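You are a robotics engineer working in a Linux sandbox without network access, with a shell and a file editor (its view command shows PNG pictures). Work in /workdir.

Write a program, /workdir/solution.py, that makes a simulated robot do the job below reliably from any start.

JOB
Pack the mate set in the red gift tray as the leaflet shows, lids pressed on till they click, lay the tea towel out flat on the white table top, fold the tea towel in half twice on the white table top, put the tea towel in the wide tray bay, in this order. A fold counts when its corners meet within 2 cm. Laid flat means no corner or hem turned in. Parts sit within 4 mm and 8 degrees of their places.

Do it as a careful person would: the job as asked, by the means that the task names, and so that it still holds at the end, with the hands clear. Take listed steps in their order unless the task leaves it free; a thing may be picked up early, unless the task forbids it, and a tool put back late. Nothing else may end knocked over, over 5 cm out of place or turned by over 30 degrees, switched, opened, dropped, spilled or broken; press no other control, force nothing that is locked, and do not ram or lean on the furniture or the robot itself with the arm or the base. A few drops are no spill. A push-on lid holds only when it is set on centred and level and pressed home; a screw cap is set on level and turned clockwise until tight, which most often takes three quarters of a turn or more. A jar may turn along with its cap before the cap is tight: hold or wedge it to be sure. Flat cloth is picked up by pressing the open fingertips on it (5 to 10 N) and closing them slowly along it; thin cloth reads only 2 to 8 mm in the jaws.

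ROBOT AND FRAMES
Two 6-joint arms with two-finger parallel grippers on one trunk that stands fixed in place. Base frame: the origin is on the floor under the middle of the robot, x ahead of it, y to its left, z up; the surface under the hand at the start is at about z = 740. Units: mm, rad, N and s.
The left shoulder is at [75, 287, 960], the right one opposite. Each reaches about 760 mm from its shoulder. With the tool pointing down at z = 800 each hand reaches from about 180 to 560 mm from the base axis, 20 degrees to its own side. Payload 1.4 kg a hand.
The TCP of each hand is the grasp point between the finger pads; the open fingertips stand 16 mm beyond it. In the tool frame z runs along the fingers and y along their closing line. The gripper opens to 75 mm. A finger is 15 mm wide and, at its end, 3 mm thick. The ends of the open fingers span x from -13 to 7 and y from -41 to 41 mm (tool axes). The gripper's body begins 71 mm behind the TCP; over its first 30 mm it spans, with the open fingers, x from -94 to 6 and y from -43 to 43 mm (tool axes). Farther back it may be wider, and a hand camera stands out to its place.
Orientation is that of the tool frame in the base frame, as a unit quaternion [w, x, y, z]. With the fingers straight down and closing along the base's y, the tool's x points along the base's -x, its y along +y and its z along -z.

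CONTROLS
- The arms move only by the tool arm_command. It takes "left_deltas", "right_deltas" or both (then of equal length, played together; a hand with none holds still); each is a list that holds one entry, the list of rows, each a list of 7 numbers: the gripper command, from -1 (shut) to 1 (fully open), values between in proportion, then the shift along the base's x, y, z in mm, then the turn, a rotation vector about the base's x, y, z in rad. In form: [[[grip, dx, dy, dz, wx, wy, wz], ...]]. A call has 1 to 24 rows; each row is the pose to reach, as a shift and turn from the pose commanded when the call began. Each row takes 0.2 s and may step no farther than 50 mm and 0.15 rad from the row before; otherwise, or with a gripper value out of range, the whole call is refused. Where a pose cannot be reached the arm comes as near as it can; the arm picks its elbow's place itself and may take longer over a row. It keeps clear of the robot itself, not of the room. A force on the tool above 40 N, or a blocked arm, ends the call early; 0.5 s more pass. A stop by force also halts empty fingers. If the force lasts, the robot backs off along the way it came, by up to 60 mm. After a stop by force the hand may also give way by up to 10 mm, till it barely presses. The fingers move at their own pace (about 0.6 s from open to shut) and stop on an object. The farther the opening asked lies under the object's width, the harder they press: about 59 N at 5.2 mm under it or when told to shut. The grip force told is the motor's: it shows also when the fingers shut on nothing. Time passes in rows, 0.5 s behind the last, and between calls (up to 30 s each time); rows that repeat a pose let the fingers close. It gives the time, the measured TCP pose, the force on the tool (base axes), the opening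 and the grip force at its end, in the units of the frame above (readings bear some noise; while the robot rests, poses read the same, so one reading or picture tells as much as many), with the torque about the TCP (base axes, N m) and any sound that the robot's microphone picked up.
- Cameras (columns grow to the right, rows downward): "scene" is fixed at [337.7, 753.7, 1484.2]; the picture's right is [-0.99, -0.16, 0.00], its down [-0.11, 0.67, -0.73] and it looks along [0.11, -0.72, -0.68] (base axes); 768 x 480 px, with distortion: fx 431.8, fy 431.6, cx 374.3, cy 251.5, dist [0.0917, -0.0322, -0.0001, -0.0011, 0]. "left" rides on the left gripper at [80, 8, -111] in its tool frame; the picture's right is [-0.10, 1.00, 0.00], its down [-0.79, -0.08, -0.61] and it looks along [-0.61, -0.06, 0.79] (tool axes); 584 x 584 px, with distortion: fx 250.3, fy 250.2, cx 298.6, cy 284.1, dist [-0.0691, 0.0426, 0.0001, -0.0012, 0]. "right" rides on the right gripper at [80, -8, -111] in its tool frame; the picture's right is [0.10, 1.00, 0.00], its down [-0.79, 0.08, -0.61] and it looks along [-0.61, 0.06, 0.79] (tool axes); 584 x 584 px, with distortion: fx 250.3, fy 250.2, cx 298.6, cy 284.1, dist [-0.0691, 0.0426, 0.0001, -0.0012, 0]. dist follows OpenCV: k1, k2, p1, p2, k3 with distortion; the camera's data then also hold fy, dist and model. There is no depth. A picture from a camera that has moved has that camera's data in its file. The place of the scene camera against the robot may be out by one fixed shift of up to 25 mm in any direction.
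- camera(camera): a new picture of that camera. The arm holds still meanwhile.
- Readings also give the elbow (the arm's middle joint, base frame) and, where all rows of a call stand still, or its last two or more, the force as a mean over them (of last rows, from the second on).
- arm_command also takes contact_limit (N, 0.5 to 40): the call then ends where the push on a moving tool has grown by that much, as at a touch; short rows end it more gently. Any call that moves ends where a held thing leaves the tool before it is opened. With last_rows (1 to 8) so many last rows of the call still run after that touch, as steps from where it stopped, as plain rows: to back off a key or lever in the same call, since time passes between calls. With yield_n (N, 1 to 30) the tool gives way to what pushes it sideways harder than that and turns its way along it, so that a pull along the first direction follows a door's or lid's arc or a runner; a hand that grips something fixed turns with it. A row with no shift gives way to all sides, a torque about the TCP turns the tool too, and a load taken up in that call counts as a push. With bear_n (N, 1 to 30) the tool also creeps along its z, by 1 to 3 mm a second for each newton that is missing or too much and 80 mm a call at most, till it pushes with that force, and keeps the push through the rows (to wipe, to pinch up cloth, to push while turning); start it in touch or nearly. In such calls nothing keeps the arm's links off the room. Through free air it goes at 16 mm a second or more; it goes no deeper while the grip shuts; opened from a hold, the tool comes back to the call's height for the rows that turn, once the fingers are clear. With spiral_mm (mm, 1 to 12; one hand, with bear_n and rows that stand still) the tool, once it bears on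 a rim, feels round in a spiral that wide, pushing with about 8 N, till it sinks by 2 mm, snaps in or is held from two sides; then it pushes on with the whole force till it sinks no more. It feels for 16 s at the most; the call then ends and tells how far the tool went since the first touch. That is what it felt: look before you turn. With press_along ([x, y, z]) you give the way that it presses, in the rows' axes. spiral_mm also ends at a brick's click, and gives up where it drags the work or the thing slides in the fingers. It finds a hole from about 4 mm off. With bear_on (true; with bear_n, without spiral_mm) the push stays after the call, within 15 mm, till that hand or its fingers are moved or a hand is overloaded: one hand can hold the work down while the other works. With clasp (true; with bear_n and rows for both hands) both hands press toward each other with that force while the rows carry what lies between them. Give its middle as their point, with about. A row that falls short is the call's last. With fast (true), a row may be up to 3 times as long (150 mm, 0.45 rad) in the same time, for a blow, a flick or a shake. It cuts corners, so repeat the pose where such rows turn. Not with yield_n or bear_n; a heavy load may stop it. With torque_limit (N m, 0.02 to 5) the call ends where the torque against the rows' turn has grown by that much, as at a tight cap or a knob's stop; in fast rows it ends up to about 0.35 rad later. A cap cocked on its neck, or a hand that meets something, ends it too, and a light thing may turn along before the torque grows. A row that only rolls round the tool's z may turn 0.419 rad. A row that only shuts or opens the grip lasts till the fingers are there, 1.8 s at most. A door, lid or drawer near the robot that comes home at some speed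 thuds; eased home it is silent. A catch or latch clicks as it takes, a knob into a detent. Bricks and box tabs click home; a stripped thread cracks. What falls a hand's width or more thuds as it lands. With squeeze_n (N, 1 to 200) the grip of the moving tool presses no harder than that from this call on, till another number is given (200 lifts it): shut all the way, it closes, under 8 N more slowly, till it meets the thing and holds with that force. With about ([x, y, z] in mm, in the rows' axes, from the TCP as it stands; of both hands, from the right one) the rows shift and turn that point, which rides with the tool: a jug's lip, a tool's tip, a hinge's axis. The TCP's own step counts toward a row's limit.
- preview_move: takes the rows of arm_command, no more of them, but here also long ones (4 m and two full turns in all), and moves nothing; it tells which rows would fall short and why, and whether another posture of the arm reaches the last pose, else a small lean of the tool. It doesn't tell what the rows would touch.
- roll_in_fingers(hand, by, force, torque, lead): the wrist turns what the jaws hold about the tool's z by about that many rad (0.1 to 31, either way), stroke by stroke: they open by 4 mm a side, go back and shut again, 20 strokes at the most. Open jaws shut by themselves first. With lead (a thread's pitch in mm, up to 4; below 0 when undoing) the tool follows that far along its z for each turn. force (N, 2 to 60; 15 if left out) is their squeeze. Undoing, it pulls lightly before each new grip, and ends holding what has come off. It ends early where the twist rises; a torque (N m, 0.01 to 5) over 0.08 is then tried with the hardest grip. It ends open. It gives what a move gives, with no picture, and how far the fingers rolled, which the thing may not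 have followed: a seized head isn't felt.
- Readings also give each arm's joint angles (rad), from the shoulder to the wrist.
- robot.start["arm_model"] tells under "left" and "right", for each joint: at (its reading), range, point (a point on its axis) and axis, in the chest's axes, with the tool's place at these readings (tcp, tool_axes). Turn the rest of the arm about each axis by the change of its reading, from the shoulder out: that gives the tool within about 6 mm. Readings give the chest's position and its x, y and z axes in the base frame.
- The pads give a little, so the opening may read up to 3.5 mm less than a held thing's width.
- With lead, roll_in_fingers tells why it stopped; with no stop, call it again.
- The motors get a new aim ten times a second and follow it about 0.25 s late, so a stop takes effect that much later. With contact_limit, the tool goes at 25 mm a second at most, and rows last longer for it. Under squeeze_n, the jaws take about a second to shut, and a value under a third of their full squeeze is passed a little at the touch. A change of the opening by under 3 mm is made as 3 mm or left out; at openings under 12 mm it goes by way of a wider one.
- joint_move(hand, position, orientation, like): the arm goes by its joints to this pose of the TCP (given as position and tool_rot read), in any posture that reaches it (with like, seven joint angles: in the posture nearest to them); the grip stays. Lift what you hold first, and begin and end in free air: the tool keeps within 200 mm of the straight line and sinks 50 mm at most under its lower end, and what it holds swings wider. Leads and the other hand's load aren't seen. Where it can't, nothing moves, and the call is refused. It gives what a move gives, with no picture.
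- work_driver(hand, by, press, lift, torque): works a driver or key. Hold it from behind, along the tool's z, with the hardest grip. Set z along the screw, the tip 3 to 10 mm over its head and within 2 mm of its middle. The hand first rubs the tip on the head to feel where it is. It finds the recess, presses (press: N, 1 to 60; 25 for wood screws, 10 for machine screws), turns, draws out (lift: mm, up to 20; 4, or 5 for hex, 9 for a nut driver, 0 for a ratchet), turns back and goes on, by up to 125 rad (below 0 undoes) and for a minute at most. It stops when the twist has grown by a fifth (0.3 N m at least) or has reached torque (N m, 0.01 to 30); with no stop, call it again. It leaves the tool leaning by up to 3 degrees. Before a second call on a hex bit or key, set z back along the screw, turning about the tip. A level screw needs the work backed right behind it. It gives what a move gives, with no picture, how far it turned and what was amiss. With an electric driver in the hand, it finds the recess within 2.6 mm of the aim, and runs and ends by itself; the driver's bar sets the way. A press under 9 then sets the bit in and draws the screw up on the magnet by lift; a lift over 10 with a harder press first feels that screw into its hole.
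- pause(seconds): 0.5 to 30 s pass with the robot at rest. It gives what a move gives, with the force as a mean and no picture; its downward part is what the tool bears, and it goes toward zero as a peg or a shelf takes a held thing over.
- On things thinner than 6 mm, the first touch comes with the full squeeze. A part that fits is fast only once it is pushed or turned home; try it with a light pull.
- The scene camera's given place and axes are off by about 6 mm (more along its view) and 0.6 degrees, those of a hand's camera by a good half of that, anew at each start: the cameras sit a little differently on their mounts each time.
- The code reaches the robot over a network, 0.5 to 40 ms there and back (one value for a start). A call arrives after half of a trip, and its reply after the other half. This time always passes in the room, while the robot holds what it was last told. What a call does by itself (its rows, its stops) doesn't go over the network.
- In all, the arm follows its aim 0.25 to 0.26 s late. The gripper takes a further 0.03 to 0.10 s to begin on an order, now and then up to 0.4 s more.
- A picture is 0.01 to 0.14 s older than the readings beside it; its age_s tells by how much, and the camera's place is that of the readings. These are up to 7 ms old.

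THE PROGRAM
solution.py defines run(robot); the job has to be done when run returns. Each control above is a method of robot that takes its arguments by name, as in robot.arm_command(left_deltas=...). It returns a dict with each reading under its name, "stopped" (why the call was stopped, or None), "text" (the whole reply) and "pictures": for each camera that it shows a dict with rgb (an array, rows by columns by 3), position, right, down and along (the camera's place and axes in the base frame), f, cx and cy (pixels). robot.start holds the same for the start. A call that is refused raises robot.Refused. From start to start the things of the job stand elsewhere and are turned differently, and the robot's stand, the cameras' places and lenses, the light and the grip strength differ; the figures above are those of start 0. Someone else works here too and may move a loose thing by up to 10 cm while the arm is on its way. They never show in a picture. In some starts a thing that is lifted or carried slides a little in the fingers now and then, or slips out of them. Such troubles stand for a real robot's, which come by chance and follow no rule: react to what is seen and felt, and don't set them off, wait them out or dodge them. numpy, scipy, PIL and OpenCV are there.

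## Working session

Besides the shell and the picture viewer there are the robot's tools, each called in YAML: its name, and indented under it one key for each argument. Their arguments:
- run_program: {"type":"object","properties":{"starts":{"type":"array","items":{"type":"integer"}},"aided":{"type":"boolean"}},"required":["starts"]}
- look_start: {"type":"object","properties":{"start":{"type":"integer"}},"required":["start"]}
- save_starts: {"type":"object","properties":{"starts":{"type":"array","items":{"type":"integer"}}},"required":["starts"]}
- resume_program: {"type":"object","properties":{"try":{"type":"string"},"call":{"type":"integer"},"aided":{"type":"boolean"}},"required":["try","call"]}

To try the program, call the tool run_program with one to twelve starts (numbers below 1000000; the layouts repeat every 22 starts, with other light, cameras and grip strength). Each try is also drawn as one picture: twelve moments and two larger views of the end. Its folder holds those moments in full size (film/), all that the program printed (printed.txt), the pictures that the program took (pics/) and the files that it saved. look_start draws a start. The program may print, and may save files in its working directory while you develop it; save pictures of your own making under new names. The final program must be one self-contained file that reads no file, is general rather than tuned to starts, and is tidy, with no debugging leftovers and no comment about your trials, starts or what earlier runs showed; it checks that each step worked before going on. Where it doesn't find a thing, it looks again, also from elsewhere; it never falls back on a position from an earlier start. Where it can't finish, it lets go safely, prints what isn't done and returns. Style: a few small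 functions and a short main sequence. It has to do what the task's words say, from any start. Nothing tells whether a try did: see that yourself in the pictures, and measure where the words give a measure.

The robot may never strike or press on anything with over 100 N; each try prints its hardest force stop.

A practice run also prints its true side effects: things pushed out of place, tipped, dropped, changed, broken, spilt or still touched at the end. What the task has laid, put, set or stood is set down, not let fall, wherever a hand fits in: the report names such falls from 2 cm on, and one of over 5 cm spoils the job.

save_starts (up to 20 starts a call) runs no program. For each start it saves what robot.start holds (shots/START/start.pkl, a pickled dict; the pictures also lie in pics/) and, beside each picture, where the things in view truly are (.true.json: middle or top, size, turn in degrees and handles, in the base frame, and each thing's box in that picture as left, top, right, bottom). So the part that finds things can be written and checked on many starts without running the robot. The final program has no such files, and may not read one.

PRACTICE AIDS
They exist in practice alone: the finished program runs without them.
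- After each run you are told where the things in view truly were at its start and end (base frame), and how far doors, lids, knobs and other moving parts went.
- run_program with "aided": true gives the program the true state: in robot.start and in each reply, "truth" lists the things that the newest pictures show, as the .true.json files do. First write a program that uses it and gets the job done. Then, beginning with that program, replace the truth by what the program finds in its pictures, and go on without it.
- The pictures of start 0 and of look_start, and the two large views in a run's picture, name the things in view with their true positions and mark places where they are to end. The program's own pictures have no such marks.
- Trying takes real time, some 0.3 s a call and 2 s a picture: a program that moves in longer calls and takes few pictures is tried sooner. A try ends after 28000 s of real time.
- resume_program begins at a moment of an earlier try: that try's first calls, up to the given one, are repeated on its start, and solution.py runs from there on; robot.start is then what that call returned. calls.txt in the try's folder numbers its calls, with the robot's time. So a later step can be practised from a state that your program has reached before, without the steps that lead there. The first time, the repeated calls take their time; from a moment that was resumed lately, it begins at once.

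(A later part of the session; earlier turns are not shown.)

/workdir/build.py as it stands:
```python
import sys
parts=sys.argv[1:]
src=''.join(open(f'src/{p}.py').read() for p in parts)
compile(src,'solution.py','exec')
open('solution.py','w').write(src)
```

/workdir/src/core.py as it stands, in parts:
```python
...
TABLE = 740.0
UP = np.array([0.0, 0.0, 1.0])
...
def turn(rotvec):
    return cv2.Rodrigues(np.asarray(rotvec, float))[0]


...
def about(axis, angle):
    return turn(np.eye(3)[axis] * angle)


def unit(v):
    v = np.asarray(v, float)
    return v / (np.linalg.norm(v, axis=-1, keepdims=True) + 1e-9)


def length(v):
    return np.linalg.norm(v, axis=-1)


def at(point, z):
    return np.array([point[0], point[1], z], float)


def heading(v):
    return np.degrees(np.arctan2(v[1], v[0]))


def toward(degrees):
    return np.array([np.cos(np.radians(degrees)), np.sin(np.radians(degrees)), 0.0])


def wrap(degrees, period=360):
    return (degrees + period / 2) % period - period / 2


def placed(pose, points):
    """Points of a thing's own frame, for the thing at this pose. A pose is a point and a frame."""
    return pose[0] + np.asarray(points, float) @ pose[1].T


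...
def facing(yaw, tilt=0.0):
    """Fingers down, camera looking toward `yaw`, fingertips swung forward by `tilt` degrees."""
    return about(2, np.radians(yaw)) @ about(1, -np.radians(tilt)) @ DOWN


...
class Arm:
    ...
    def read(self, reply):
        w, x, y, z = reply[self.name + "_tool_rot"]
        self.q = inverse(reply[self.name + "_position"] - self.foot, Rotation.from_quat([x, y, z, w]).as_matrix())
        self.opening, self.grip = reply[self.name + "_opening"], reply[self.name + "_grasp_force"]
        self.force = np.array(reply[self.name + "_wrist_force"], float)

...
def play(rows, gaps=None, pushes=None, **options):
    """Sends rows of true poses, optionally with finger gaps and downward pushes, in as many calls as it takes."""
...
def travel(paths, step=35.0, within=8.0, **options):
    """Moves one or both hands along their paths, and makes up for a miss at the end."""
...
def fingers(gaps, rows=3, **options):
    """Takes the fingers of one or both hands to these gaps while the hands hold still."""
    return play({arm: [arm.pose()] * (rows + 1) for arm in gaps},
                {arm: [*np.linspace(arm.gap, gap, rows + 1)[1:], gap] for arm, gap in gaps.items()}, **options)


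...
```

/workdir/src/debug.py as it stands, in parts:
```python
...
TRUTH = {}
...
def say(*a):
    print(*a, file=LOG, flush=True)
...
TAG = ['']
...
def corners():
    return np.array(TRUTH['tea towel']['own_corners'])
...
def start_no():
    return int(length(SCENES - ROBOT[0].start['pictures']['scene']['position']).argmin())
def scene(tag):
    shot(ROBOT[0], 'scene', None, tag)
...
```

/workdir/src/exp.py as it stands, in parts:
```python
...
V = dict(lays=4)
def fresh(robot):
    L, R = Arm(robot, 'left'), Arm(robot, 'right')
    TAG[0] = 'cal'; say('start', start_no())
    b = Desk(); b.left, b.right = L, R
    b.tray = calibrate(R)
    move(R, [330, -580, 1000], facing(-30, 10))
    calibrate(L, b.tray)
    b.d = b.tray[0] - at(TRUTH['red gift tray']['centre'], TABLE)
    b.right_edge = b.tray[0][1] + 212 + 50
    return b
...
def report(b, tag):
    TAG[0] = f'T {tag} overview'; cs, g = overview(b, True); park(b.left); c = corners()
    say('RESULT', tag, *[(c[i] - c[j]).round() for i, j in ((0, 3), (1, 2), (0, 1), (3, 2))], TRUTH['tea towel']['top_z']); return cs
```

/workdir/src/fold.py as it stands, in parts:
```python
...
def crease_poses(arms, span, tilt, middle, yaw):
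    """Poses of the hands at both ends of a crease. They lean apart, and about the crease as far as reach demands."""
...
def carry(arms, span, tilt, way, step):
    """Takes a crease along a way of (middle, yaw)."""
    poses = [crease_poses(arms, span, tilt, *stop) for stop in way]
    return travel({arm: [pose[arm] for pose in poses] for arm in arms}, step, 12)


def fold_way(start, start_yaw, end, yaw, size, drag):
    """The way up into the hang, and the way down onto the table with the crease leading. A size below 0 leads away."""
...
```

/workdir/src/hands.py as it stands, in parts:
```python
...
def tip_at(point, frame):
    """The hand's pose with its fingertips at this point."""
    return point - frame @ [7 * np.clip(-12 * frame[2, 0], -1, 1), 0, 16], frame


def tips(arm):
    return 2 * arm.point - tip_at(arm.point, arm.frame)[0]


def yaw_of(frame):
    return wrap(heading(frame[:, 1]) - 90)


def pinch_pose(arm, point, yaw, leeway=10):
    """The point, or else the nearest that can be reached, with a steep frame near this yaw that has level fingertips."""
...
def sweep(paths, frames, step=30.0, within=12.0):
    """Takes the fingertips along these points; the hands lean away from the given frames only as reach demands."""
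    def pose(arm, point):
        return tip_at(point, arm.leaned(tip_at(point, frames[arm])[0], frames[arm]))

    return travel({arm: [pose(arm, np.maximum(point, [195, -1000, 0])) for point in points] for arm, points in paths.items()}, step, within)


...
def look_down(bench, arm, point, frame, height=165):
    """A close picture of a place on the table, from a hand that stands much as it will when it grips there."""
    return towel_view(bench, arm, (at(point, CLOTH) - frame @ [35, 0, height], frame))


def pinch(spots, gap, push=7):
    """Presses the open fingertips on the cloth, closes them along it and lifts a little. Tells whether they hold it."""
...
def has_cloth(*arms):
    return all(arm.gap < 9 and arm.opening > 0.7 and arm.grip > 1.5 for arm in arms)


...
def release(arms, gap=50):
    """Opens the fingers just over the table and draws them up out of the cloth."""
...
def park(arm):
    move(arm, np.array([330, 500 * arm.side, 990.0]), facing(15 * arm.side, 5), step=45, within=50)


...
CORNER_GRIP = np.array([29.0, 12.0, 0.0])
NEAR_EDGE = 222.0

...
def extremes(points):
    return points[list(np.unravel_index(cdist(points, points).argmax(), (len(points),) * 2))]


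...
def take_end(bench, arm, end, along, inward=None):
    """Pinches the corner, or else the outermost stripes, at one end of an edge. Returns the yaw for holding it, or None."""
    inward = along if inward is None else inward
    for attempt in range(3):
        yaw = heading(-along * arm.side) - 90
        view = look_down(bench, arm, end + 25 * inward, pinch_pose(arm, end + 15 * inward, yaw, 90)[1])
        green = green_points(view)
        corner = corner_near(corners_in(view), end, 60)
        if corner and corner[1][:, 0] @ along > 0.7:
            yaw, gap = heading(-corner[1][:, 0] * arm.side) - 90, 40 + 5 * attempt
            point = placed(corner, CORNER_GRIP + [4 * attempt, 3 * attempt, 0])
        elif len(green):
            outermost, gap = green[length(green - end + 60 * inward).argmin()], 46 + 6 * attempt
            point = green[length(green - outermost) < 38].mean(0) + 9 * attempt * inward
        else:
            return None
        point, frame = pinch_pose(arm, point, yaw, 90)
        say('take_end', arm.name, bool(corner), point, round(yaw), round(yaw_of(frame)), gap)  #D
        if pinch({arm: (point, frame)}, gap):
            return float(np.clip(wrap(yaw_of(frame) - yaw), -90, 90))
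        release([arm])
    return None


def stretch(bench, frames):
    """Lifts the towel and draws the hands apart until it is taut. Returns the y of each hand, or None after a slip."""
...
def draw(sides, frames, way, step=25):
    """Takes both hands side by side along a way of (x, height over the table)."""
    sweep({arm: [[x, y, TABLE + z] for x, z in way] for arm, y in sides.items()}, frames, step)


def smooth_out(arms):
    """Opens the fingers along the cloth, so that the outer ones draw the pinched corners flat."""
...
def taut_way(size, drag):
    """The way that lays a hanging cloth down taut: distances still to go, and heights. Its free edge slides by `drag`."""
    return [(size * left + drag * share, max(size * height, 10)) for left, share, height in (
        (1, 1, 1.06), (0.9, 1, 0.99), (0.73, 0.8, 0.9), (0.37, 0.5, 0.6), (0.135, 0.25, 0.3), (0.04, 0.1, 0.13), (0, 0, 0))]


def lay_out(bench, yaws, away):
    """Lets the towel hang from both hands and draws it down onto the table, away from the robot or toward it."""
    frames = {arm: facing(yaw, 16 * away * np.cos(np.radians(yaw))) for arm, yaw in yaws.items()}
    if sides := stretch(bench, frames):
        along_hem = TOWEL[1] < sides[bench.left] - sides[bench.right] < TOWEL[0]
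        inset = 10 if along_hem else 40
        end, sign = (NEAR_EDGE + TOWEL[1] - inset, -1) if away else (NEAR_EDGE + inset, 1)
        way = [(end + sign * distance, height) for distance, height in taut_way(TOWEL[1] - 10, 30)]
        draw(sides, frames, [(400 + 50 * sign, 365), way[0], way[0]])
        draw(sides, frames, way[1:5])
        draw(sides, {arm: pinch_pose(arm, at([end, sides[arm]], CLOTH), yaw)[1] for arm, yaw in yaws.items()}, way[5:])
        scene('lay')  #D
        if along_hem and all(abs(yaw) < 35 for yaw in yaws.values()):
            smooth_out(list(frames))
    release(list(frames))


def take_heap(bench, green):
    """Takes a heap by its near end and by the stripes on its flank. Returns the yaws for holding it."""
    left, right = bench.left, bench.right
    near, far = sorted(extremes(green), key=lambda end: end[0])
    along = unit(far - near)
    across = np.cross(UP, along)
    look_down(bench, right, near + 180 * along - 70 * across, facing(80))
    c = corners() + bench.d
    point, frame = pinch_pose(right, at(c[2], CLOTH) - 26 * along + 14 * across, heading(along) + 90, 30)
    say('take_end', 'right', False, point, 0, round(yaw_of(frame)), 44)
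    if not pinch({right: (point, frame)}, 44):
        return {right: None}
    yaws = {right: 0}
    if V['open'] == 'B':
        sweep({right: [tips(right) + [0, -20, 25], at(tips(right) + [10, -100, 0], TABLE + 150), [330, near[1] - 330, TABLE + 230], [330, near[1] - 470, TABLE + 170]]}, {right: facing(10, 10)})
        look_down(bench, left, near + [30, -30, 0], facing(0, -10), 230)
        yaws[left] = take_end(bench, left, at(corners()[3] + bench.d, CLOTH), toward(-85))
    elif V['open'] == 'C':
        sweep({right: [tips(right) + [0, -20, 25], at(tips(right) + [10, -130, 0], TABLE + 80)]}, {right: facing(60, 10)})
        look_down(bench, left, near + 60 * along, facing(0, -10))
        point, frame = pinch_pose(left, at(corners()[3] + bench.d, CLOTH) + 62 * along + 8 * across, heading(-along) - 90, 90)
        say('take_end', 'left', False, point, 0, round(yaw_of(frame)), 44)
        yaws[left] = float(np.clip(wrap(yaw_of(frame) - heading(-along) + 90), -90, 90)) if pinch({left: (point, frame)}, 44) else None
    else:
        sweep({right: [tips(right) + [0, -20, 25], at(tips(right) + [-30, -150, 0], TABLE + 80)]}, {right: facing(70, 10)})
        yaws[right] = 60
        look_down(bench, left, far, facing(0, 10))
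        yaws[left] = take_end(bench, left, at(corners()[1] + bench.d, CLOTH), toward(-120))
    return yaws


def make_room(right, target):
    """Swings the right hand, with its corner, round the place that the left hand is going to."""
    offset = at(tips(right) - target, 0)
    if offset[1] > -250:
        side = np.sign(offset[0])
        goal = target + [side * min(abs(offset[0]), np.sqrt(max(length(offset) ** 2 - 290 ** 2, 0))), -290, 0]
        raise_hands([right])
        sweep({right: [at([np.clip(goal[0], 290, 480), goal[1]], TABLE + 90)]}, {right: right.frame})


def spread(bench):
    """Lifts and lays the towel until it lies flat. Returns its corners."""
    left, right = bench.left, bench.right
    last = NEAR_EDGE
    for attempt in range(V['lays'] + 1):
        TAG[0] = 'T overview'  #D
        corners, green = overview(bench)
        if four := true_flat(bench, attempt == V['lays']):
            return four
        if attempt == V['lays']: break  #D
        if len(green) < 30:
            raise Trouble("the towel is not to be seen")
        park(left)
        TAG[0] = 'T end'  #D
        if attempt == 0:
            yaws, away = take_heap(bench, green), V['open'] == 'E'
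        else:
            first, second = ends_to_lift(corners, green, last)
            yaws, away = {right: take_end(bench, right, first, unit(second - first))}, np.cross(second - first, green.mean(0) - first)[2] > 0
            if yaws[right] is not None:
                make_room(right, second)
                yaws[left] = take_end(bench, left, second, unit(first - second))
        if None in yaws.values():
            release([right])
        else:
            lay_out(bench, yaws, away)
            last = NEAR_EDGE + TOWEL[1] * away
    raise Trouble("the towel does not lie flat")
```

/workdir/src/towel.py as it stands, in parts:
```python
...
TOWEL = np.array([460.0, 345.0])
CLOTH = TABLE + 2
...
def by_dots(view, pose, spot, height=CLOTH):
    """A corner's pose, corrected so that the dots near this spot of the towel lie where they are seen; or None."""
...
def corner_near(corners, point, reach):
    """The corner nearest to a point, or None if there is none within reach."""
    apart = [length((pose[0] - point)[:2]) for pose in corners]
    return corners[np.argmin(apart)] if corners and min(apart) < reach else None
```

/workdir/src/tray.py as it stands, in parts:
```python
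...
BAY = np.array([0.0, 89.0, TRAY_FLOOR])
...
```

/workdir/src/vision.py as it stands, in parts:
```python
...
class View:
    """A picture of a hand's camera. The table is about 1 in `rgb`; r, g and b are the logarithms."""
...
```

```bash
cd /workdir; python3 - <<'E'
s=open('src/hands.py').read()
s=s.replace("NEAR_EDGE = 222.0","NEAR_EDGE = 208.0")
a=s.index('def lay_out');b=s.index('def take_heap')
s=s[:a]+'''def shake(arms, swing, count):
    """Shakes the hands to and fro."""
    rows = {arm.name + "_deltas": [[[-1.0, x, 0, 0, 0, 0, 0] for x in [swing, -swing] * count + [0] * 5]] for arm in arms}
    reply = arms[0].robot.arm_command(**rows, fast=True)
    for arm in arms:
        arm.read(reply)
    say('shake', swing, reply['stopped'], [arm.opening for arm in arms])  #D


def lay_out(bench, yaws, away):
    """Lets the towel hang from both hands and draws it down onto the table, away from the robot or toward it."""
    frames = {arm: facing(yaw, 16 * away * np.cos(np.radians(yaw))) for arm, yaw in yaws.items()}
    if sides := stretch(bench, frames):
        along_hem = TOWEL[1] < sides[bench.left] - sides[bench.right] < TOWEL[0]
        inset = 10 if along_hem else 40
        end, sign = (NEAR_EDGE + TOWEL[1] - inset, -1) if away else (NEAR_EDGE + inset, 1)
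        way = [(end + sign * distance, height) for distance, height in
               (taut_way(TOWEL[1] - 10, 20) if away else [(355, 360), (333, 315), (215, 205), (100, 103), (25, 35), (10, 20), (0, 10)])]
        draw(sides, frames, [(380, 410)] * 4)
        scene('hang')  #D
        for swing in V['swings']:
            shake(list(frames), swing, 5)
            scene(f'shaken {swing}')  #D
        draw(sides, frames, [(way[0][0], 410), way[0], way[0]])
        if V['film']:
            scene('way')
            for w in way[1:5]: draw(sides, frames, [w]); scene('way')
        else:
            draw(sides, frames, way[1:5])
        draw(sides, {arm: pinch_pose(arm, at([end, sides[arm]], CLOTH), yaw)[1] for arm, yaw in yaws.items()}, way[5:])
        scene('lay')  #D
        if along_hem and all(abs(yaw) < 35 for yaw in yaws.values()):
            smooth_out(list(frames))
    release(list(frames))


'''+s[b:]
a=s.index('def take_heap');b=s.index('def make_room')
s=s[:a]+'''def take_heap(bench, green):
    """Takes a heap by its near end and by the stripes on its flank. Returns the yaws for holding it."""
    left, right = bench.left, bench.right
    near, far = sorted(extremes(green), key=lambda end: end[0])
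    along = unit(far - near)
    across = np.cross(UP, along)
    for attempt in range(3):
        look_down(bench, right, near + 180 * along - 70 * across, facing(80))
        c = corners() + bench.d
        point, frame = pinch_pose(right, at(c[2], CLOTH) - 26 * along + (14 + 8 * attempt) * across, heading(along) + 90, 30)
        say('take_end', 'right', False, point, 0, round(yaw_of(frame)), 44)
        if pinch({right: (point, frame)}, 44):
            break
        release([right])
    else:
        return {right: None}
    yaws = {right: 0}
    sweep({right: [tips(right) + [0, -20, 25], at(tips(right) + [10, -130, 0], TABLE + 80)]}, {right: facing(60, 10)})
    look_down(bench, left, near + 60 * along, facing(0, -10))
    point, frame = pinch_pose(left, at(corners()[3] + bench.d, CLOTH) + 62 * along + 8 * across, heading(-along) - 90, 90)
    say('take_end', 'left', False, point, 0, round(yaw_of(frame)), 44)
    yaws[left] = float(np.clip(wrap(yaw_of(frame) - heading(-along) + 90), -90, 90)) if pinch({left: (point, frame)}, 44) else None
    return yaws


'''+s[b:]
s=s.replace("yaws, away = take_heap(bench, green), V['open'] == 'E'","yaws, away = take_heap(bench, green), False")
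s=s.replace("arm.gap < 9 and arm.opening > 0.7 and","arm.gap < 9 and 0.7 < arm.opening < 22 and")
s=s.replace("        if corner and corner[1][:, 0] @ along > 0.7:","        green = green[green[:, 1] > bench.right_edge - 40]\n        if corner and corner[1][:, 0] @ along > 0.7:")
open('src/hands.py','w').write(s)
s=open('src/fold.py').read()
s+='''

def aim(bench, arm, corner, spot, yaw, look, height=CLOTH):
    """A spot of the towel, after a close look at the dots round it."""
    point = placed(corner, look)
    TAG[0] = 'T fold aim'  #D
    return by_dots(look_down(bench, arm, point, pinch_pose(arm, point, yaw)[1]), corner, spot, height) or corner


def crease(bench, spots, tilt, end, yaw, size, drag):
    """Lifts the pinched towel and draws it down doubled."""
    arms, ends = list(spots), {arm: tips(arm) for arm in spots}
    line = ends[bench.left] - ends[bench.right]
    up, down = fold_way(sum(ends.values()) / 2, heading(line), end, yaw, size, drag)
    carry(arms, length(line) - 2, tilt, up + up[-1:] * 2, 20)
    scene('fold hang')  #D
    carry(arms, length(line) - 2, tilt, down, 15)
    scene('fold laid')  #D
    fingers({arm: 46 for arm in arms})
    lead = toward(yaw + 90) * np.sign(size)
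    travel({arm: [(arm.point + 14 * lead + 15 * UP, arm.frame), (arm.point + 14 * lead + 60 * UP, arm.frame)] for arm in arms}, 15, 30)
    travel({arm: [(arm.point + 70 * arm.side * toward(yaw) + 60 * UP, arm.frame)] for arm in arms}, 30, 30)


def first_fold(bench, four):
    """Lifts the towel by the middles of its short edges and draws it down doubled, aslant."""
    left, right = bench.left, bench.right
    middle = TOWEL[1] / 2 + 2
    park(left)
    spots = {}
    for arm, two, inset in ((right, four[:2], 95), (left, four[1::-1], 45)):
        corner = aim(bench, arm, along_hem(*two), [15, middle, 0], 90, [inset, middle, 0])
        spots[arm] = pinch_pose(arm, placed(corner, [15, middle, 0]), 90 + wrap(heading(corner[1][:, 0]) - 90, 180))
    say('MID', [s[0] for s in spots.values()])  #D
    if pinch(spots, 44):
        TAG[0] = 'T pinched'; View(left); View(right)  #D
        crease(bench, spots, 0, np.array([378, max(175, bench.right_edge + 210), 0]) + 86 * toward(20), 110, -172, 35)
    else:
        release([left, right])
'''
open('src/fold.py','w').write(s)
s=open('src/exp.py').read()
s=s.replace("b.right_edge = b.tray[0][1] + 212 + 50","b.right_edge = max(b.tray[0][1] + 212 + 50, -70)")
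open('src/exp.py','w').write(s)
E
cat > src/x13.py <<'E'

def rel(): c = corners(); return (c - c.mean(0)).round().astype(int).tolist()
def strip_pose(b):
    R = b.right; cs = report(b, 'fold1'); c = corners() + b.d; c = c[np.argsort(c[:, 1])]
    two = [corner_near([k for k in cs if k[1][0, 1] > 0], e.mean(0), 40) or (at(e.mean(0), CLOTH), about(2, np.pi / 2) @ about(0, np.pi)) for e in (c[:2], c[2:])]
    pose = along_hem(*two); TAG[0] = 'T fold aim'
    return by_dots(look_down(b, R, placed(pose, [230, 70, 0]), facing(20)), pose, [230, 85, 0], CLOTH + 4) or pose
def second(b, gap, push):
    L, R = b.left, b.right; pose = strip_pose(b); before = corners()
    yaw = wrap(heading(pose[1][:, 1]), 180); mid = placed(pose, [230, 86, 0]); span = 122
    high = crease_poses([L, R], span + 60, 24, mid + 130 * UP, yaw)
    travel({L: [(high[L][0] + [0, 120, 0], high[L][1])], R: [high[R]]}, 40, 20); travel({L: [high[L]]}, 30, 20)
    spots = {a: (mid + a.side * span / 2 * toward(yaw), facing(yaw, -a.side * 24)) for a in (R, L)}
    ok = pinch(spots, gap, push); TAG[0] = 'T pinched'; View(R); View(L); say('MID2', gap, push, mid, yaw, R.opening, L.opening, (corners() - before)[:, :2].tolist())
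    crease(b, spots, 24, np.array([310, 110, 0.]), 85, 230, 25); report(b, 'fold2')
    return np.array([310, 110, CLOTH])
def transport(b, p, lean):
    R = b.right; TAG[0] = 'T packet'; look_down(b, R, p + [60, 0, 0], facing(85)); c = corners().mean(0) + b.d
    u = toward(-5); p = p + u * ((c - p) @ u - 228) + 18 * u
    f = turn(toward(85) * np.radians(-lean)) @ facing(85); R.gap = 44; low = tip_at(p, f)[0] + (22 * np.sin(np.radians(lean)) + 1) * UP; rows = lambda ys: {R: [(low + y * u + z * UP, f) for y, z in ys]}
    travel(rows([(-20, 70), (-25, 12)]), 30, 4); play(rows([(-25, 3), (-22, 0), (-15, 0), (-5, 0), (5, 0), (12, 0), (12, 0)]), pushes=[0, 1, 1, 1, 1, 1, 1])
    TAG[0] = 'T scooped'; View(R)
    g = np.r_[np.linspace(40, 12, 6), [0] * 5]; k = np.radians(lean)
    play(rows([(12 - (44 - w) / 2 * np.cos(k) * 0.5, -(44 - w) / 2 * np.sin(k) * 0.8) for w in np.maximum(g, 12)]), {R: g})
    if R.opening > 25: fingers({R: 0})
    say('MID3', R.opening, R.grip); View(R); say('RESULT pinched', rel())
    t = tips(R); F = {R: facing(90)}; sweep({R: [t + [25, 0, 60]]}, {R: f}, 20); sweep({R: [t + [120, 0, 200], t + [130, -20, 275]]}, F, 20)
    bay = placed(b.tray, BAY); way = [[bay[0] + 112 - d, bay[1], TABLE + 8 + h] for d, h in taut_way(215, 20)]
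    sweep({R: [[380, bay[1] + 60, 1030], at(way[0], 1030), way[0], way[0]]}, F, 20); scene('bay hang'); say('RESULT bayhang', rel())
    sweep({R: way[1:4]}, F, 15); sweep({R: way[4:]}, {R: about(1, np.radians(20)) @ F[R]}, 15)
    fingers({R: 36}); release([R], 36); TAG[0] = 'T bay'; look_down(b, R, bay, facing(0), 230); c = corners()
    say('RESULT bay', rel(), TRUTH['tea towel']['top_z'], c.mean(0) + b.d - bay)
def main(robot):
    b = fresh(robot); N = [0, 1, 2, 3, 4, 5, 6, 7, 8, 10, 11, 12].index(start_no())
    V.update(swings=[(24, 60), (60,), (40,)][N % 3], film=N in (0, 1, 8, 10), lays=4); say('variant', V)
    four = spread(b); scene('flat')
    first_fold(b, four)
    p = second(b, *[(72, 16), (62, 12)][N % 2])
    transport(b, p, 30)
E
python3 build.py core vision tray towel hands fold debug exp x13
```

```text
(no output)
```

run_program:
  starts: [0,1,2,3,4,5,6,7,8,10,11,12]
  aided: true

```text
start 0: the program ran to its end; ended at 422 s after 265 calls; force stops 0; side effects: none; picture: runs/024_start0/film.png
truly, at the start (base frame, mm): green yerba tin middle [650.0, -295.0, 789.0], turned -90.0 degrees; pink sugar tin middle [650.0, -375.0, 789.0], turned -90.0 degrees; orange coffee tin middle [650.0, -215.0, 789.0], turned -90.0 degrees; wooden mate cup middle [675.0, -500.0, 785.0], turned 43.0 degrees; steel drinking straw middle [567.0, -509.0, 770.0], turned -90.0 degrees; green tin lid middle [568.0, -215.0, 754.0], turned -90.0 degrees; pink tin lid middle [568.0, -295.0, 754.0], turned -90.0 degrees; orange tin lid middle [568.0, -375.0, 754.0], turned -90.0 degrees; tea towel middle [382.0, 142.0, 766.0], its own corners [[357.0, 121.0, 741.0], [512.0, 183.0, 741.0], [450.0, 93.0, 749.0], [258.0, 61.0, 741.0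]], 17% lying open; white table top top [570.0, -90.0, 740.0], turned -90.0 degrees; wide tray bay top [360.0, -301.0, 745.0], turned -90.0 degrees; red gift tray middle [360.0, -390.0, 757.0], turned -90.0 degrees; mate set board middle [610.0, -390.0, 758.0], turned -90.0 degrees
truly, at the end (base frame, mm): green yerba tin middle [650.0, -295.0, 789.0], turned -90.0 degrees; pink sugar tin middle [650.0, -375.0, 789.0], turned -90.0 degrees; orange coffee tin middle [650.0, -215.0, 789.0], turned -90.0 degrees; wooden mate cup middle [675.0, -500.0, 785.0], turned 43.0 degrees; steel drinking straw middle [567.0, -509.0, 770.0], turned -90.0 degrees; green tin lid middle [568.0, -215.0, 754.0], turned -90.0 degrees; pink tin lid middle [568.0, -295.0, 754.0], turned -90.0 degrees; orange tin lid middle [568.0, -375.0, 754.0], turned -90.0 degrees; tea towel middle [373.0, 164.0, 741.0], its own corners [[548.0, 395.0, 741.0], [524.0, -37.0, 741.0], [194.0, -69.0, 742.0], [214.0, 397.0, 741.0]], 97% lying open; white table top top [570.0, -90.0, 740.0], turned -90.0 degrees; wide tray bay top [360.0, -301.0, 745.0], turned -90.0 degrees; red gift tray middle [360.0, -390.0, 757.0], turned -90.0 degrees; mate set board middle [610.0, -390.0, 758.0], turned -90.0 degrees
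ne('flat')
  File "solution.py", line 951, in spread
    raise Trouble("the towel does not lie flat")
<run_path>.Trouble: the towel does not lie flat

start 1: the program ran to its end; ended at 319 s after 209 calls; force stops 0; side effects: none; picture: runs/024_start1/film.png
truly, at the start (base frame, mm): green yerba tin middle [655.0, -244.0, 787.0], turned -5.0 degrees; pink sugar tin middle [600.0, -325.0, 789.0], turned -90.0 degrees; orange coffee tin middle [634.0, -424.0, 789.0], turned -105.0 degrees; wooden mate cup middle [594.0, -520.0, 785.0], turned 111.0 degrees; steel drinking straw middle [517.0, -459.0, 770.0], turned -90.0 degrees; green tin lid middle [518.0, -165.0, 754.0], turned -90.0 degrees; pink tin lid middle [518.0, -245.0, 754.0], turned -90.0 degrees; orange tin lid middle [518.0, -325.0, 754.0], turned -90.0 degrees; tea towel middle [335.0, 210.0, 766.0], its own corners [[324.0, 186.0, 741.0], [463.0, 234.0, 741.0], [404.0, 150.0, 759.0], [213.0, 160.0, 741.0]], 16% lying open; white table top top [520.0, -40.0, 740.0], turned -90.0 degrees; wide tray bay top [310.0, -251.0, 745.0], turned -90.0 degrees; red gift tray middle [310.0, -340.0, 757.0], turned -90.0 degrees; mate set board middle [560.0, -340.0, 758.0], turned -90.0 degrees
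truly, at the end (base frame, mm): green yerba tin middle [655.0, -244.0, 787.0], turned -5.0 degrees; pink sugar tin middle [600.0, -325.0, 789.0], turned -90.0 degrees; orange coffee tin middle [634.0, -424.0, 789.0], turned -105.0 degrees; wooden mate cup middle [594.0, -520.0, 785.0], turned 111.0 degrees; steel drinking straw middle [517.0, -459.0, 770.0], turned -90.0 degrees; green tin lid middle [518.0, -165.0, 754.0], turned -90.0 degrees; pink tin lid middle [518.0, -245.0, 754.0], turned -90.0 degrees; orange tin lid middle [518.0, -325.0, 754.0], turned -90.0 degrees; tea towel middle [290.0, 155.0, 745.0], its own corners [[494.0, 292.0, 741.0], [285.0, -128.0, 745.0], [386.0, 46.0, 748.0], [295.0, 357.0, 741.0]], 57% lying open; white table top top [520.0, -40.0, 740.0], turned -90.0 degrees; wide tray bay top [312.0, -252.0, 745.0], turned -91.0 degrees; red gift tray middle [311.0, -341.0, 757.0], turned -91.0 degrees; mate set board middle [560.0, -340.0, 758.0], turned -90.0 degrees
ne('flat')
  File "solution.py", line 951, in spread
    raise Trouble("the towel does not lie flat")
<run_path>.Trouble: the towel does not lie flat

start 2: the program ran to its end; ended at 332 s after 189 calls; force stops 0; side effects: none; picture: runs/024_start2/film.png
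truly, at the start (base frame, mm): green yerba tin middle [600.0, -245.0, 789.0], turned -90.0 degrees; pink sugar tin middle [617.0, -336.0, 789.0], turned -146.0 degrees; orange coffee tin middle [602.0, -134.0, 789.0], turned 124.0 degrees; wooden mate cup middle [633.0, -499.0, 785.0], turned -156.0 degrees; steel drinking straw middle [518.0, -459.0, 770.0], turned -90.0 degrees; green tin lid middle [518.0, -165.0, 754.0], turned -90.0 degrees; pink tin lid middle [518.0, -245.0, 754.0], turned -90.0 degrees; orange tin lid middle [518.0, -325.0, 754.0], turned -90.0 degrees; tea towel middle [377.0, 155.0, 764.0], its own corners [[360.0, 144.0, 741.0], [520.0, 132.0, 741.0], [421.0, 77.0, 741.0], [236.0, 141.0, 741.0]], 18% lying open; white table top top [520.0, -40.0, 740.0], turned -90.0 degrees; wide tray bay top [310.0, -251.0, 745.0], turned -90.0 degrees; red gift tray middle [310.0, -340.0, 757.0], turned -90.0 degrees; mate set board middle [560.0, -340.0, 758.0], turned -90.0 degrees; mate set leaflet middle [736.0, 167.0, 873.0], turned -82.0 degrees
truly, at the end (base frame, mm): green yerba tin middle [600.0, -245.0, 789.0], turned -90.0 degrees; pink sugar tin middle [617.0, -336.0, 789.0], turned -146.0 degrees; orange coffee tin middle [602.0, -134.0, 789.0], turned 124.0 degrees; wooden mate cup middle [633.0, -499.0, 785.0], turned -156.0 degrees; steel drinking straw middle [518.0, -459.0, 770.0], turned -90.0 degrees; green tin lid middle [518.0, -165.0, 754.0], turned -90.0 degrees; pink tin lid middle [518.0, -245.0, 754.0], turned -90.0 degrees; orange tin lid middle [518.0, -325.0, 754.0], turned -90.0 degrees; tea towel middle [410.0, 189.0, 743.0], its own corners [[591.0, 398.0, 744.0], [554.0, -63.0, 741.0], [202.0, -20.0, 741.0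], [355.0, 360.0, 741.0]], 91% lying open; white table top top [520.0, -40.0, 740.0], turned -90.0 degrees; wide tray bay top [310.0, -251.0, 745.0], turned -90.0 degrees; red gift tray middle [310.0, -340.0, 757.0], turned -90.0 degrees; mate set board middle [560.0, -340.0, 758.0], turned -90.0 degrees
ne('flat')
  File "solution.py", line 951, in spread
    raise Trouble("the towel does not lie flat")
<run_path>.Trouble: the towel does not lie flat

start 3: the program ran to its end; ended at 341 s after 196 calls; force stops 0; side effects: none; picture: runs/024_start3/film.png
truly, at the start (base frame, mm): green yerba tin middle [656.0, -364.0, 787.0], turned 65.0 degrees; pink sugar tin middle [577.0, -576.0, 789.0], turned 74.0 degrees; orange coffee tin middle [618.0, -161.0, 787.0], turned 132.0 degrees; wooden mate cup middle [600.0, -465.0, 785.0], turned -90.0 degrees; steel drinking straw middle [517.0, -510.0, 770.0], turned -90.0 degrees; green tin lid middle [518.0, -215.0, 754.0], turned -90.0 degrees; pink tin lid middle [518.0, -295.0, 754.0], turned -90.0 degrees; orange tin lid middle [518.0, -375.0, 754.0], turned -90.0 degrees; tea towel middle [360.0, 95.0, 769.0], its own corners [[335.0, 73.0, 741.0], [496.0, 90.0, 741.0], [413.0, 27.0, 782.0], [222.0, 47.0, 741.0]], 17% lying open; white table top top [520.0, -90.0, 740.0], turned -90.0 degrees; wide tray bay top [310.0, -301.0, 745.0], turned -90.0 degrees; red gift tray middle [310.0, -390.0, 757.0], turned -90.0 degrees; mate set board middle [560.0, -390.0, 758.0], turned -90.0 degrees
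truly, at the end (base frame, mm): green yerba tin middle [656.0, -364.0, 787.0], turned 65.0 degrees; pink sugar tin middle [577.0, -576.0, 789.0], turned 74.0 degrees; orange coffee tin middle [618.0, -161.0, 787.0], turned 132.0 degrees; wooden mate cup middle [600.0, -465.0, 785.0], turned -90.0 degrees; steel drinking straw middle [517.0, -510.0, 770.0], turned -90.0 degrees; green tin lid middle [518.0, -215.0, 754.0], turned -90.0 degrees; pink tin lid middle [518.0, -295.0, 754.0], turned -90.0 degrees; orange tin lid middle [518.0, -375.0, 754.0], turned -90.0 degrees; tea towel middle [464.0, 201.0, 745.0], its own corners [[583.0, 369.0, 743.0], [544.0, -36.0, 741.0], [230.0, 33.0, 745.0], [467.0, 395.0, 742.0]], 78% lying open; white table top top [520.0, -90.0, 740.0], turned -90.0 degrees; wide tray bay top [310.0, -301.0, 745.0], turned -90.0 degrees; red gift tray middle [310.0, -390.0, 757.0], turned -90.0 degrees; mate set board middle [560.0, -390.0, 758.0], turned -90.0 degrees
ne('flat')
  File "solution.py", line 951, in spread
    raise Trouble("the towel does not lie flat")
<run_path>.Trouble: the towel does not lie flat

start 4: the program ran to its end; ended at 436 s after 246 calls; force stops 0; side effects: none; picture: runs/024_start4/film.png
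truly, at the start (base frame, mm): green yerba tin middle [592.0, -232.0, 789.0], turned -16.0 degrees; pink sugar tin middle [566.0, -465.0, 789.0], turned 86.0 degrees; orange coffee tin middle [628.0, -91.0, 789.0], turned 49.0 degrees; wooden mate cup middle [636.0, -323.0, 785.0], turned -68.0 degrees; steel drinking straw middle [515.0, -420.0, 770.0], turned -90.0 degrees; green tin lid middle [516.0, -125.0, 754.0], turned -90.0 degrees; pink tin lid middle [516.0, -205.0, 754.0], turned -90.0 degrees; orange tin lid middle [516.0, -285.0, 754.0], turned -90.0 degrees; tea towel middle [365.0, 202.0, 764.0], its own corners [[334.0, 200.0, 741.0], [498.0, 203.0, 741.0], [412.0, 131.0, 741.0], [206.0, 194.0, 741.0]], 19% lying open; white table top top [520.0, 10.0, 740.0], turned -90.0 degrees; wide tray bay top [310.0, -201.0, 745.0], turned -90.0 degrees; red gift tray middle [310.0, -290.0, 757.0], turned -90.0 degrees; mate set board middle [558.0, -300.0, 758.0], turned -90.0 degrees; mate set leaflet middle [697.0, 200.0, 873.0], turned -76.0 degrees
truly, at the end (base frame, mm): green yerba tin middle [592.0, -232.0, 789.0], turned -16.0 degrees; pink sugar tin middle [566.0, -465.0, 789.0], turned 86.0 degrees; orange coffee tin middle [628.0, -91.0, 789.0], turned 49.0 degrees; wooden mate cup middle [636.0, -323.0, 785.0], turned -68.0 degrees; steel drinking straw middle [515.0, -420.0, 770.0], turned -90.0 degrees; green tin lid middle [516.0, -125.0, 754.0], turned -90.0 degrees; pink tin lid middle [516.0, -205.0, 754.0], turned -90.0 degrees; orange tin lid middle [516.0, -285.0, 754.0], turned -90.0 degrees; tea towel middle [436.0, 3.0, 759.0], its own corners [[440.0, 14.0, 741.0], [537.0, 40.0, 745.0], [526.0, -32.0, 749.0], [444.0, -49.0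, 741.0]], 20% lying open; wide tray bay top [310.0, -201.0, 745.0], turned -90.0 degrees; red gift tray middle [310.0, -290.0, 757.0], turned -90.0 degrees; mate set board middle [558.0, -300.0, 758.0], turned -90.0 degrees

start 5: the program ran to its end; ended at 554 s after 314 calls; force stops 0; side effects: none; picture: runs/024_start5/film.png
truly, at the start (base frame, mm): green yerba tin middle [632.0, -253.0, 789.0], turned -157.0 degrees; pink sugar tin middle [595.0, -361.0, 789.0], turned -1.0 degrees; orange coffee tin middle [600.0, -169.0, 789.0], turned -90.0 degrees; wooden mate cup middle [570.0, -456.0, 785.0], turned -109.0 degrees; steel drinking straw middle [516.0, -464.0, 770.0], turned -90.0 degrees; green tin lid middle [518.0, -169.0, 754.0], turned -90.0 degrees; pink tin lid middle [517.0, -249.0, 754.0], turned -90.0 degrees; orange tin lid middle [517.0, -329.0, 754.0], turned -90.0 degrees; tea towel middle [332.0, 164.0, 763.0], its own corners [[307.0, 150.0, 741.0], [471.0, 162.0, 741.0], [387.0, 92.0, 770.0], [204.0, 137.0, 741.0]], 18% lying open; white table top top [520.0, -40.0, 740.0], turned -90.0 degrees; wide tray bay top [310.0, -251.0, 745.0], turned -90.0 degrees; red gift tray middle [310.0, -340.0, 757.0], turned -90.0 degrees; mate set board middle [559.0, -344.0, 758.0], turned -90.0 degrees
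truly, at the end (base frame, mm): green yerba tin middle [632.0, -253.0, 789.0], turned -157.0 degrees; pink sugar tin middle [595.0, -361.0, 789.0], turned -1.0 degrees; orange coffee tin middle [600.0, -169.0, 789.0], turned -90.0 degrees; wooden mate cup middle [570.0, -456.0, 785.0], turned -109.0 degrees; steel drinking straw middle [516.0, -464.0, 770.0], turned -90.0 degrees; green tin lid middle [518.0, -169.0, 754.0], turned -90.0 degrees; pink tin lid middle [517.0, -249.0, 754.0], turned -90.0 degrees; orange tin lid middle [517.0, -329.0, 754.0], turned -90.0 degrees; tea towel middle [449.0, 40.0, 758.0], its own corners [[354.0, 87.0, 741.0], [454.0, -66.0, 741.0], [519.0, -43.0, 744.0], [476.0, -46.0, 770.0]], 20% lying open; white table top top [520.0, -40.0, 740.0], turned -90.0 degrees; wide tray bay top [310.0, -251.0, 745.0], turned -90.0 degrees; red gift tray middle [310.0, -340.0, 757.0], turned -90.0 degrees; mate set board middle [559.0, -344.0, 758.0], turned -90.0 degrees

start 6: the program ran to its end; ended at 447 s after 265 calls; force stops 0; side effects: none; picture: runs/024_start6/film.png
truly, at the start (base frame, mm): green yerba tin middle [600.0, -245.0, 789.0], turned -90.0 degrees; pink sugar tin middle [632.0, -364.0, 789.0], turned 147.0 degrees; orange coffee tin middle [600.0, -165.0, 789.0], turned -90.0 degrees; wooden mate cup middle [637.0, -480.0, 785.0], turned -118.0 degrees; steel drinking straw middle [518.0, -459.0, 770.0], turned -90.0 degrees; green tin lid middle [518.0, -165.0, 754.0], turned -90.0 degrees; pink tin lid middle [518.0, -245.0, 754.0], turned -90.0 degrees; orange tin lid middle [518.0, -325.0, 754.0], turned -90.0 degrees; tea towel middle [408.0, 182.0, 765.0], its own corners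 [[392.0, 166.0, 741.0], [545.0, 198.0, 741.0], [468.0, 118.0, 756.0], [273.0, 133.0, 741.0]], 18% lying open; white table top top [520.0, -40.0, 740.0], turned -90.0 degrees; wide tray bay top [310.0, -251.0, 745.0], turned -90.0 degrees; red gift tray middle [310.0, -340.0, 757.0], turned -90.0 degrees; mate set board middle [560.0, -340.0, 758.0], turned -90.0 degrees
truly, at the end (base frame, mm): green yerba tin middle [600.0, -245.0, 789.0], turned -90.0 degrees; pink sugar tin middle [632.0, -364.0, 789.0], turned 147.0 degrees; orange coffee tin middle [600.0, -165.0, 789.0], turned -90.0 degrees; wooden mate cup middle [637.0, -480.0, 785.0], turned -118.0 degrees; steel drinking straw middle [518.0, -459.0, 770.0], turned -90.0 degrees; green tin lid middle [518.0, -165.0, 754.0], turned -90.0 degrees; pink tin lid middle [518.0, -245.0, 754.0], turned -90.0 degrees; orange tin lid middle [518.0, -325.0, 754.0], turned -90.0 degrees; tea towel middle [464.0, 219.0, 746.0], its own corners [[557.0, 342.0, 746.0], [548.0, -2.0, 741.0], [245.0, 43.0, 741.0], [420.0, 393.0, 741.0]], 75% lying open; white table top top [520.0, -40.0, 740.0], turned -90.0 degrees; wide tray bay top [310.0, -251.0, 745.0], turned -90.0 degrees; red gift tray middle [310.0, -340.0, 757.0], turned -90.0 degrees; mate set board middle [560.0, -340.0, 758.0], turned -90.0 degrees
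ne('flat')
  File "solution.py", line 951, in spread
    raise Trouble("the towel does not lie flat")
<run_path>.Trouble: the towel does not lie flat

start 7: the program ran to its end; ended at 498 s after 301 calls; force stops 0; side effects: none; picture: runs/024_start7/film.png
truly, at the start (base frame, mm): green yerba tin middle [653.0, -193.0, 787.0], turned 25.0 degrees; pink sugar tin middle [600.0, -275.0, 789.0], turned -90.0 degrees; orange coffee tin middle [618.0, -63.0, 787.0], turned 147.0 degrees; wooden mate cup middle [575.0, -405.0, 785.0], turned 17.0 degrees; steel drinking straw middle [517.0, -410.0, 770.0], turned -90.0 degrees; green tin lid middle [518.0, -115.0, 754.0], turned -90.0 degrees; pink tin lid middle [518.0, -195.0, 754.0], turned -90.0 degrees; orange tin lid middle [518.0, -275.0, 754.0], turned -90.0 degrees; tea towel middle [388.0, 191.0, 763.0], its own corners [[368.0, 174.0, 741.0], [525.0, 175.0, 741.0], [434.0, 114.0, 749.0], [222.0, 211.0, 742.0]], 19% lying open; white table top top [520.0, 10.0, 740.0], turned -90.0 degrees; wide tray bay top [310.0, -201.0, 745.0], turned -90.0 degrees; red gift tray middle [310.0, -290.0, 757.0], turned -90.0 degrees; mate set board middle [560.0, -290.0, 758.0], turned -90.0 degrees
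truly, at the end (base frame, mm): green yerba tin middle [653.0, -193.0, 787.0], turned 25.0 degrees; pink sugar tin middle [600.0, -275.0, 789.0], turned -90.0 degrees; orange coffee tin middle [618.0, -63.0, 787.0], turned 147.0 degrees; wooden mate cup middle [575.0, -405.0, 785.0], turned 17.0 degrees; steel drinking straw middle [517.0, -410.0, 770.0], turned -90.0 degrees; green tin lid middle [518.0, -115.0, 754.0], turned -90.0 degrees; pink tin lid middle [518.0, -195.0, 754.0], turned -90.0 degrees; orange tin lid middle [518.0, -275.0, 754.0], turned -90.0 degrees; tea towel middle [391.0, 167.0, 742.0], its own corners [[224.0, 347.0, 743.0], [415.0, -75.0, 741.0], [401.0, -77.0, 750.0], [224.0, 345.0, 744.0]], 50% lying open; white table top top [520.0, 10.0, 740.0], turned -90.0 degrees; wide tray bay top [310.0, -201.0, 745.0], turned -90.0 degrees; red gift tray middle [310.0, -290.0, 757.0], turned -90.0 degrees; mate set board middle [560.0, -290.0, 758.0], turned -90.0 degrees

start 8: the program ran to its end; ended at 372 s after 251 calls; force stops 0; side effects: none; picture: runs/024_start8/film.png
truly, at the start (base frame, mm): green yerba tin middle [600.0, -295.0, 789.0], turned -90.0 degrees; pink sugar tin middle [652.0, -375.0, 787.0], turned 88.0 degrees; orange coffee tin middle [633.0, -177.0, 789.0], turned 21.0 degrees; wooden mate cup middle [585.0, -514.0, 785.0], turned 179.0 degrees; steel drinking straw middle [517.0, -509.0, 770.0], turned -90.0 degrees; green tin lid middle [511.0, -178.0, 754.0], turned 0.0 degrees; pink tin lid middle [518.0, -295.0, 754.0], turned -90.0 degrees; orange tin lid middle [518.0, -375.0, 754.0], turned -90.0 degrees; tea towel middle [377.0, 111.0, 766.0], its own corners [[368.0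, 85.0, 741.0], [513.0, 118.0, 741.0], [435.0, 43.0, 762.0], [239.0, 62.0, 741.0]], 17% lying open; white table top top [520.0, -90.0, 740.0], turned -90.0 degrees; wide tray bay top [310.0, -301.0, 745.0], turned -90.0 degrees; red gift tray middle [310.0, -390.0, 757.0], turned -90.0 degrees; mate set board middle [560.0, -390.0, 758.0], turned -90.0 degrees
truly, at the end (base frame, mm): green yerba tin middle [600.0, -295.0, 789.0], turned -90.0 degrees; pink sugar tin middle [652.0, -375.0, 787.0], turned 88.0 degrees; orange coffee tin middle [633.0, -177.0, 789.0], turned 21.0 degrees; wooden mate cup middle [585.0, -514.0, 785.0], turned 179.0 degrees; steel drinking straw middle [517.0, -509.0, 770.0], turned -90.0 degrees; green tin lid middle [511.0, -178.0, 754.0], turned 0.0 degrees; pink tin lid middle [518.0, -295.0, 754.0], turned -90.0 degrees; orange tin lid middle [518.0, -375.0, 754.0], turned -90.0 degrees; tea towel middle [391.0, 173.0, 741.0], its own corners [[571.0, 409.0, 741.0], [551.0, -63.0, 741.0], [214.0, -59.0, 741.0], [244.0, 376.0, 741.0]], 98% lying open; white table top top [520.0, -90.0, 740.0], turned -90.0 degrees; wide tray bay top [310.0, -301.0, 745.0], turned -90.0 degrees; red gift tray middle [310.0, -390.0, 757.0], turned -90.0 degrees; mate set board middle [560.0, -390.0, 758.0], turned -90.0 degrees
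ne('flat')
  File "solution.py", line 951, in spread
    raise Trouble("the towel does not lie flat")
<run_path>.Trouble: the towel does not lie flat

start 10: the program ran to its end; ended at 376 s after 224 calls; force stops 1, the hardest at 40 N; side effects: none; picture: runs/024_start10/film.png
truly, at the start (base frame, mm): green yerba tin middle [600.0, -295.0, 789.0], turned -90.0 degrees; pink sugar tin middle [632.0, -442.0, 789.0], turned 76.0 degrees; orange coffee tin middle [624.0, -193.0, 789.0], turned 11.0 degrees; wooden mate cup middle [653.0, -540.0, 783.0], turned -80.0 degrees; steel drinking straw middle [517.0, -509.0, 770.0], turned -90.0 degrees; green tin lid middle [518.0, -215.0, 754.0], turned -90.0 degrees; pink tin lid middle [518.0, -295.0, 754.0], turned -90.0 degrees; orange tin lid middle [518.0, -375.0, 754.0], turned -90.0 degrees; tea towel middle [400.0, 82.0, 764.0], its own corners [[393.0, 62.0, 741.0], [519.0, 151.0, 741.0], [489.0, 43.0, 741.0], [286.0, 1.0, 741.0]], 18% lying open; white table top top [520.0, -90.0, 740.0], turned -90.0 degrees; wide tray bay top [310.0, -301.0, 745.0], turned -90.0 degrees; red gift tray middle [310.0, -390.0, 757.0], turned -90.0 degrees; mate set leaflet middle [693.0, 92.0, 873.0], turned -104.0 degrees; mate set board middle [560.0, -390.0, 758.0], turned -90.0 degrees
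truly, at the end (base frame, mm): green yerba tin middle [600.0, -295.0, 789.0], turned -90.0 degrees; pink sugar tin middle [632.0, -442.0, 789.0], turned 76.0 degrees; orange coffee tin middle [624.0, -193.0, 789.0], turned 11.0 degrees; wooden mate cup middle [653.0, -540.0, 783.0], turned -80.0 degrees; steel drinking straw middle [517.0, -509.0, 770.0], turned -90.0 degrees; green tin lid middle [518.0, -215.0, 754.0], turned -90.0 degrees; pink tin lid middle [518.0, -295.0, 754.0], turned -90.0 degrees; orange tin lid middle [518.0, -375.0, 754.0], turned -90.0 degrees; tea towel middle [416.0, 156.0, 742.0], its own corners [[570.0, 407.0, 741.0], [544.0, -45.0, 741.0], [273.0, -96.0, 741.0], [223.0, 365.0, 746.0]], 91% lying open; white table top top [520.0, -90.0, 740.0], turned -90.0 degrees; wide tray bay top [310.0, -301.0, 745.0], turned -90.0 degrees; red gift tray middle [310.0, -390.0, 757.0], turned -90.0 degrees; mate set board middle [560.0, -390.0, 758.0], turned -90.0 degrees
ne('flat')
  File "solution.py", line 951, in spread
    raise Trouble("the towel does not lie flat")
<run_path>.Trouble: the towel does not lie flat

start 11: the program ran to its end; ended at 338 s after 237 calls; force stops 0; side effects: none; picture: runs/024_start11/film.png
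truly, at the start (base frame, mm): green yerba tin middle [595.0, -453.0, 789.0], turned -136.0 degrees; pink sugar tin middle [600.0, -275.0, 789.0], turned -90.0 degrees; orange coffee tin middle [618.0, -90.0, 789.0], turned 9.0 degrees; wooden mate cup middle [600.0, -365.0, 785.0], turned -90.0 degrees; steel drinking straw middle [517.0, -409.0, 770.0], turned -90.0 degrees; green tin lid middle [518.0, -115.0, 754.0], turned -90.0 degrees; pink tin lid middle [548.0, -199.0, 754.0], turned 1.0 degrees; orange tin lid middle [637.0, -188.0, 754.0], turned 23.0 degrees; tea towel middle [351.0, 199.0, 766.0], its own corners [[323.0, 185.0, 741.0], [486.0, 197.0, 741.0], [399.0, 121.0, 755.0], [180.0, 215.0, 741.0]], 19% lying open; white table top top [520.0, 10.0, 740.0], turned -90.0 degrees; wide tray bay top [310.0, -201.0, 745.0], turned -90.0 degrees; red gift tray middle [310.0, -290.0, 757.0], turned -90.0 degrees; mate set board middle [560.0, -290.0, 758.0], turned -90.0 degrees
truly, at the end (base frame, mm): green yerba tin middle [595.0, -453.0, 789.0], turned -136.0 degrees; pink sugar tin middle [600.0, -275.0, 789.0], turned -90.0 degrees; orange coffee tin middle [618.0, -90.0, 789.0], turned 9.0 degrees; wooden mate cup middle [600.0, -365.0, 785.0], turned -90.0 degrees; steel drinking straw middle [517.0, -409.0, 770.0], turned -90.0 degrees; green tin lid middle [518.0, -115.0, 754.0], turned -90.0 degrees; pink tin lid middle [548.0, -199.0, 754.0], turned 1.0 degrees; orange tin lid middle [637.0, -188.0, 754.0], turned 23.0 degrees; tea towel middle [404.0, 206.0, 742.0], its own corners [[574.0, 446.0, 741.0], [582.0, -26.0, 743.0], [229.0, -22.0, 742.0], [266.0, 432.0, 743.0]], 95% lying open; white table top top [520.0, 10.0, 740.0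], turned -90.0 degrees; wide tray bay top [310.0, -201.0, 745.0], turned -90.0 degrees; red gift tray middle [310.0, -290.0, 757.0], turned -90.0 degrees; mate set board middle [560.0, -290.0, 758.0], turned -90.0 degrees
ne('flat')
  File "solution.py", line 951, in spread
    raise Trouble("the towel does not lie flat")
<run_path>.Trouble: the towel does not lie flat

start 12: the program ran to its end; ended at 381 s after 236 calls; force stops 1, the hardest at 40 N; side effects: none; picture: runs/024_start12/film.png
truly, at the start (base frame, mm): green yerba tin middle [600.0, -295.0, 789.0], turned -90.0 degrees; pink sugar tin middle [600.0, -375.0, 789.0], turned -90.0 degrees; orange coffee tin middle [600.0, -215.0, 789.0], turned -90.0 degrees; wooden mate cup middle [656.0, -498.0, 783.0], turned -96.0 degrees; steel drinking straw middle [518.0, -509.0, 770.0], turned -90.0 degrees; green tin lid middle [516.0, -168.0, 753.0], turned 18.0 degrees; pink tin lid middle [518.0, -295.0, 754.0], turned -90.0 degrees; orange tin lid middle [518.0, -375.0, 754.0], turned -90.0 degrees; tea towel middle [409.0, 132.0, 764.0], its own corners [[399.0, 112.0, 741.0], [532.0, 190.0, 741.0], [489.0, 76.0, 741.0], [299.0, 53.0, 741.0]], 18% lying open; white table top top [520.0, -90.0, 740.0], turned -90.0 degrees; wide tray bay top [310.0, -301.0, 745.0], turned -90.0 degrees; red gift tray middle [310.0, -390.0, 757.0], turned -90.0 degrees; mate set board middle [560.0, -390.0, 758.0], turned -90.0 degrees
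truly, at the end (base frame, mm): green yerba tin middle [600.0, -295.0, 789.0], turned -90.0 degrees; pink sugar tin middle [600.0, -375.0, 789.0], turned -90.0 degrees; orange coffee tin middle [600.0, -215.0, 789.0], turned -90.0 degrees; wooden mate cup middle [656.0, -498.0, 783.0], turned -96.0 degrees; steel drinking straw middle [518.0, -509.0, 770.0], turned -90.0 degrees; green tin lid middle [516.0, -168.0, 753.0], turned 18.0 degrees; pink tin lid middle [518.0, -295.0, 754.0], turned -90.0 degrees; orange tin lid middle [518.0, -375.0, 754.0], turned -90.0 degrees; tea towel middle [335.0, 174.0, 742.0], its own corners [[488.0, 384.0, 741.0], [513.0, -53.0, 744.0], [207.0, -78.0, 744.0], [152.0, 387.0, 747.0]], 94% lying open; white table top top [520.0, -90.0, 740.0], turned -90.0 degrees; wide tray bay top [310.0, -301.0, 745.0], turned -90.0 degrees; red gift tray middle [310.0, -390.0, 757.0], turned -90.0 degrees; mate set board middle [560.0, -390.0, 758.0], turned -90.0 degrees
ne('flat')
  File "solution.py", line 951, in spread
    raise Trouble("the towel does not lie flat")
<run_path>.Trouble: the towel does not lie flat
```

```bash
cd /workdir/dev; python3 top.py 8 024_start{0,1,2,3,4,5}; cp ../v/a.png ../v/b.png; python3 top.py 8 024_start{6,7,8,10,11,12}; python3 -c "
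import cv2
for n in 'ab':im=cv2.imread(f'../v/{n}.png');cv2.imwrite(f'../v/{n}.png',cv2.resize(im,None,fx=.75,fy=.75,interpolation=cv2.INTER_AREA))"
```

```text
(no output)
```

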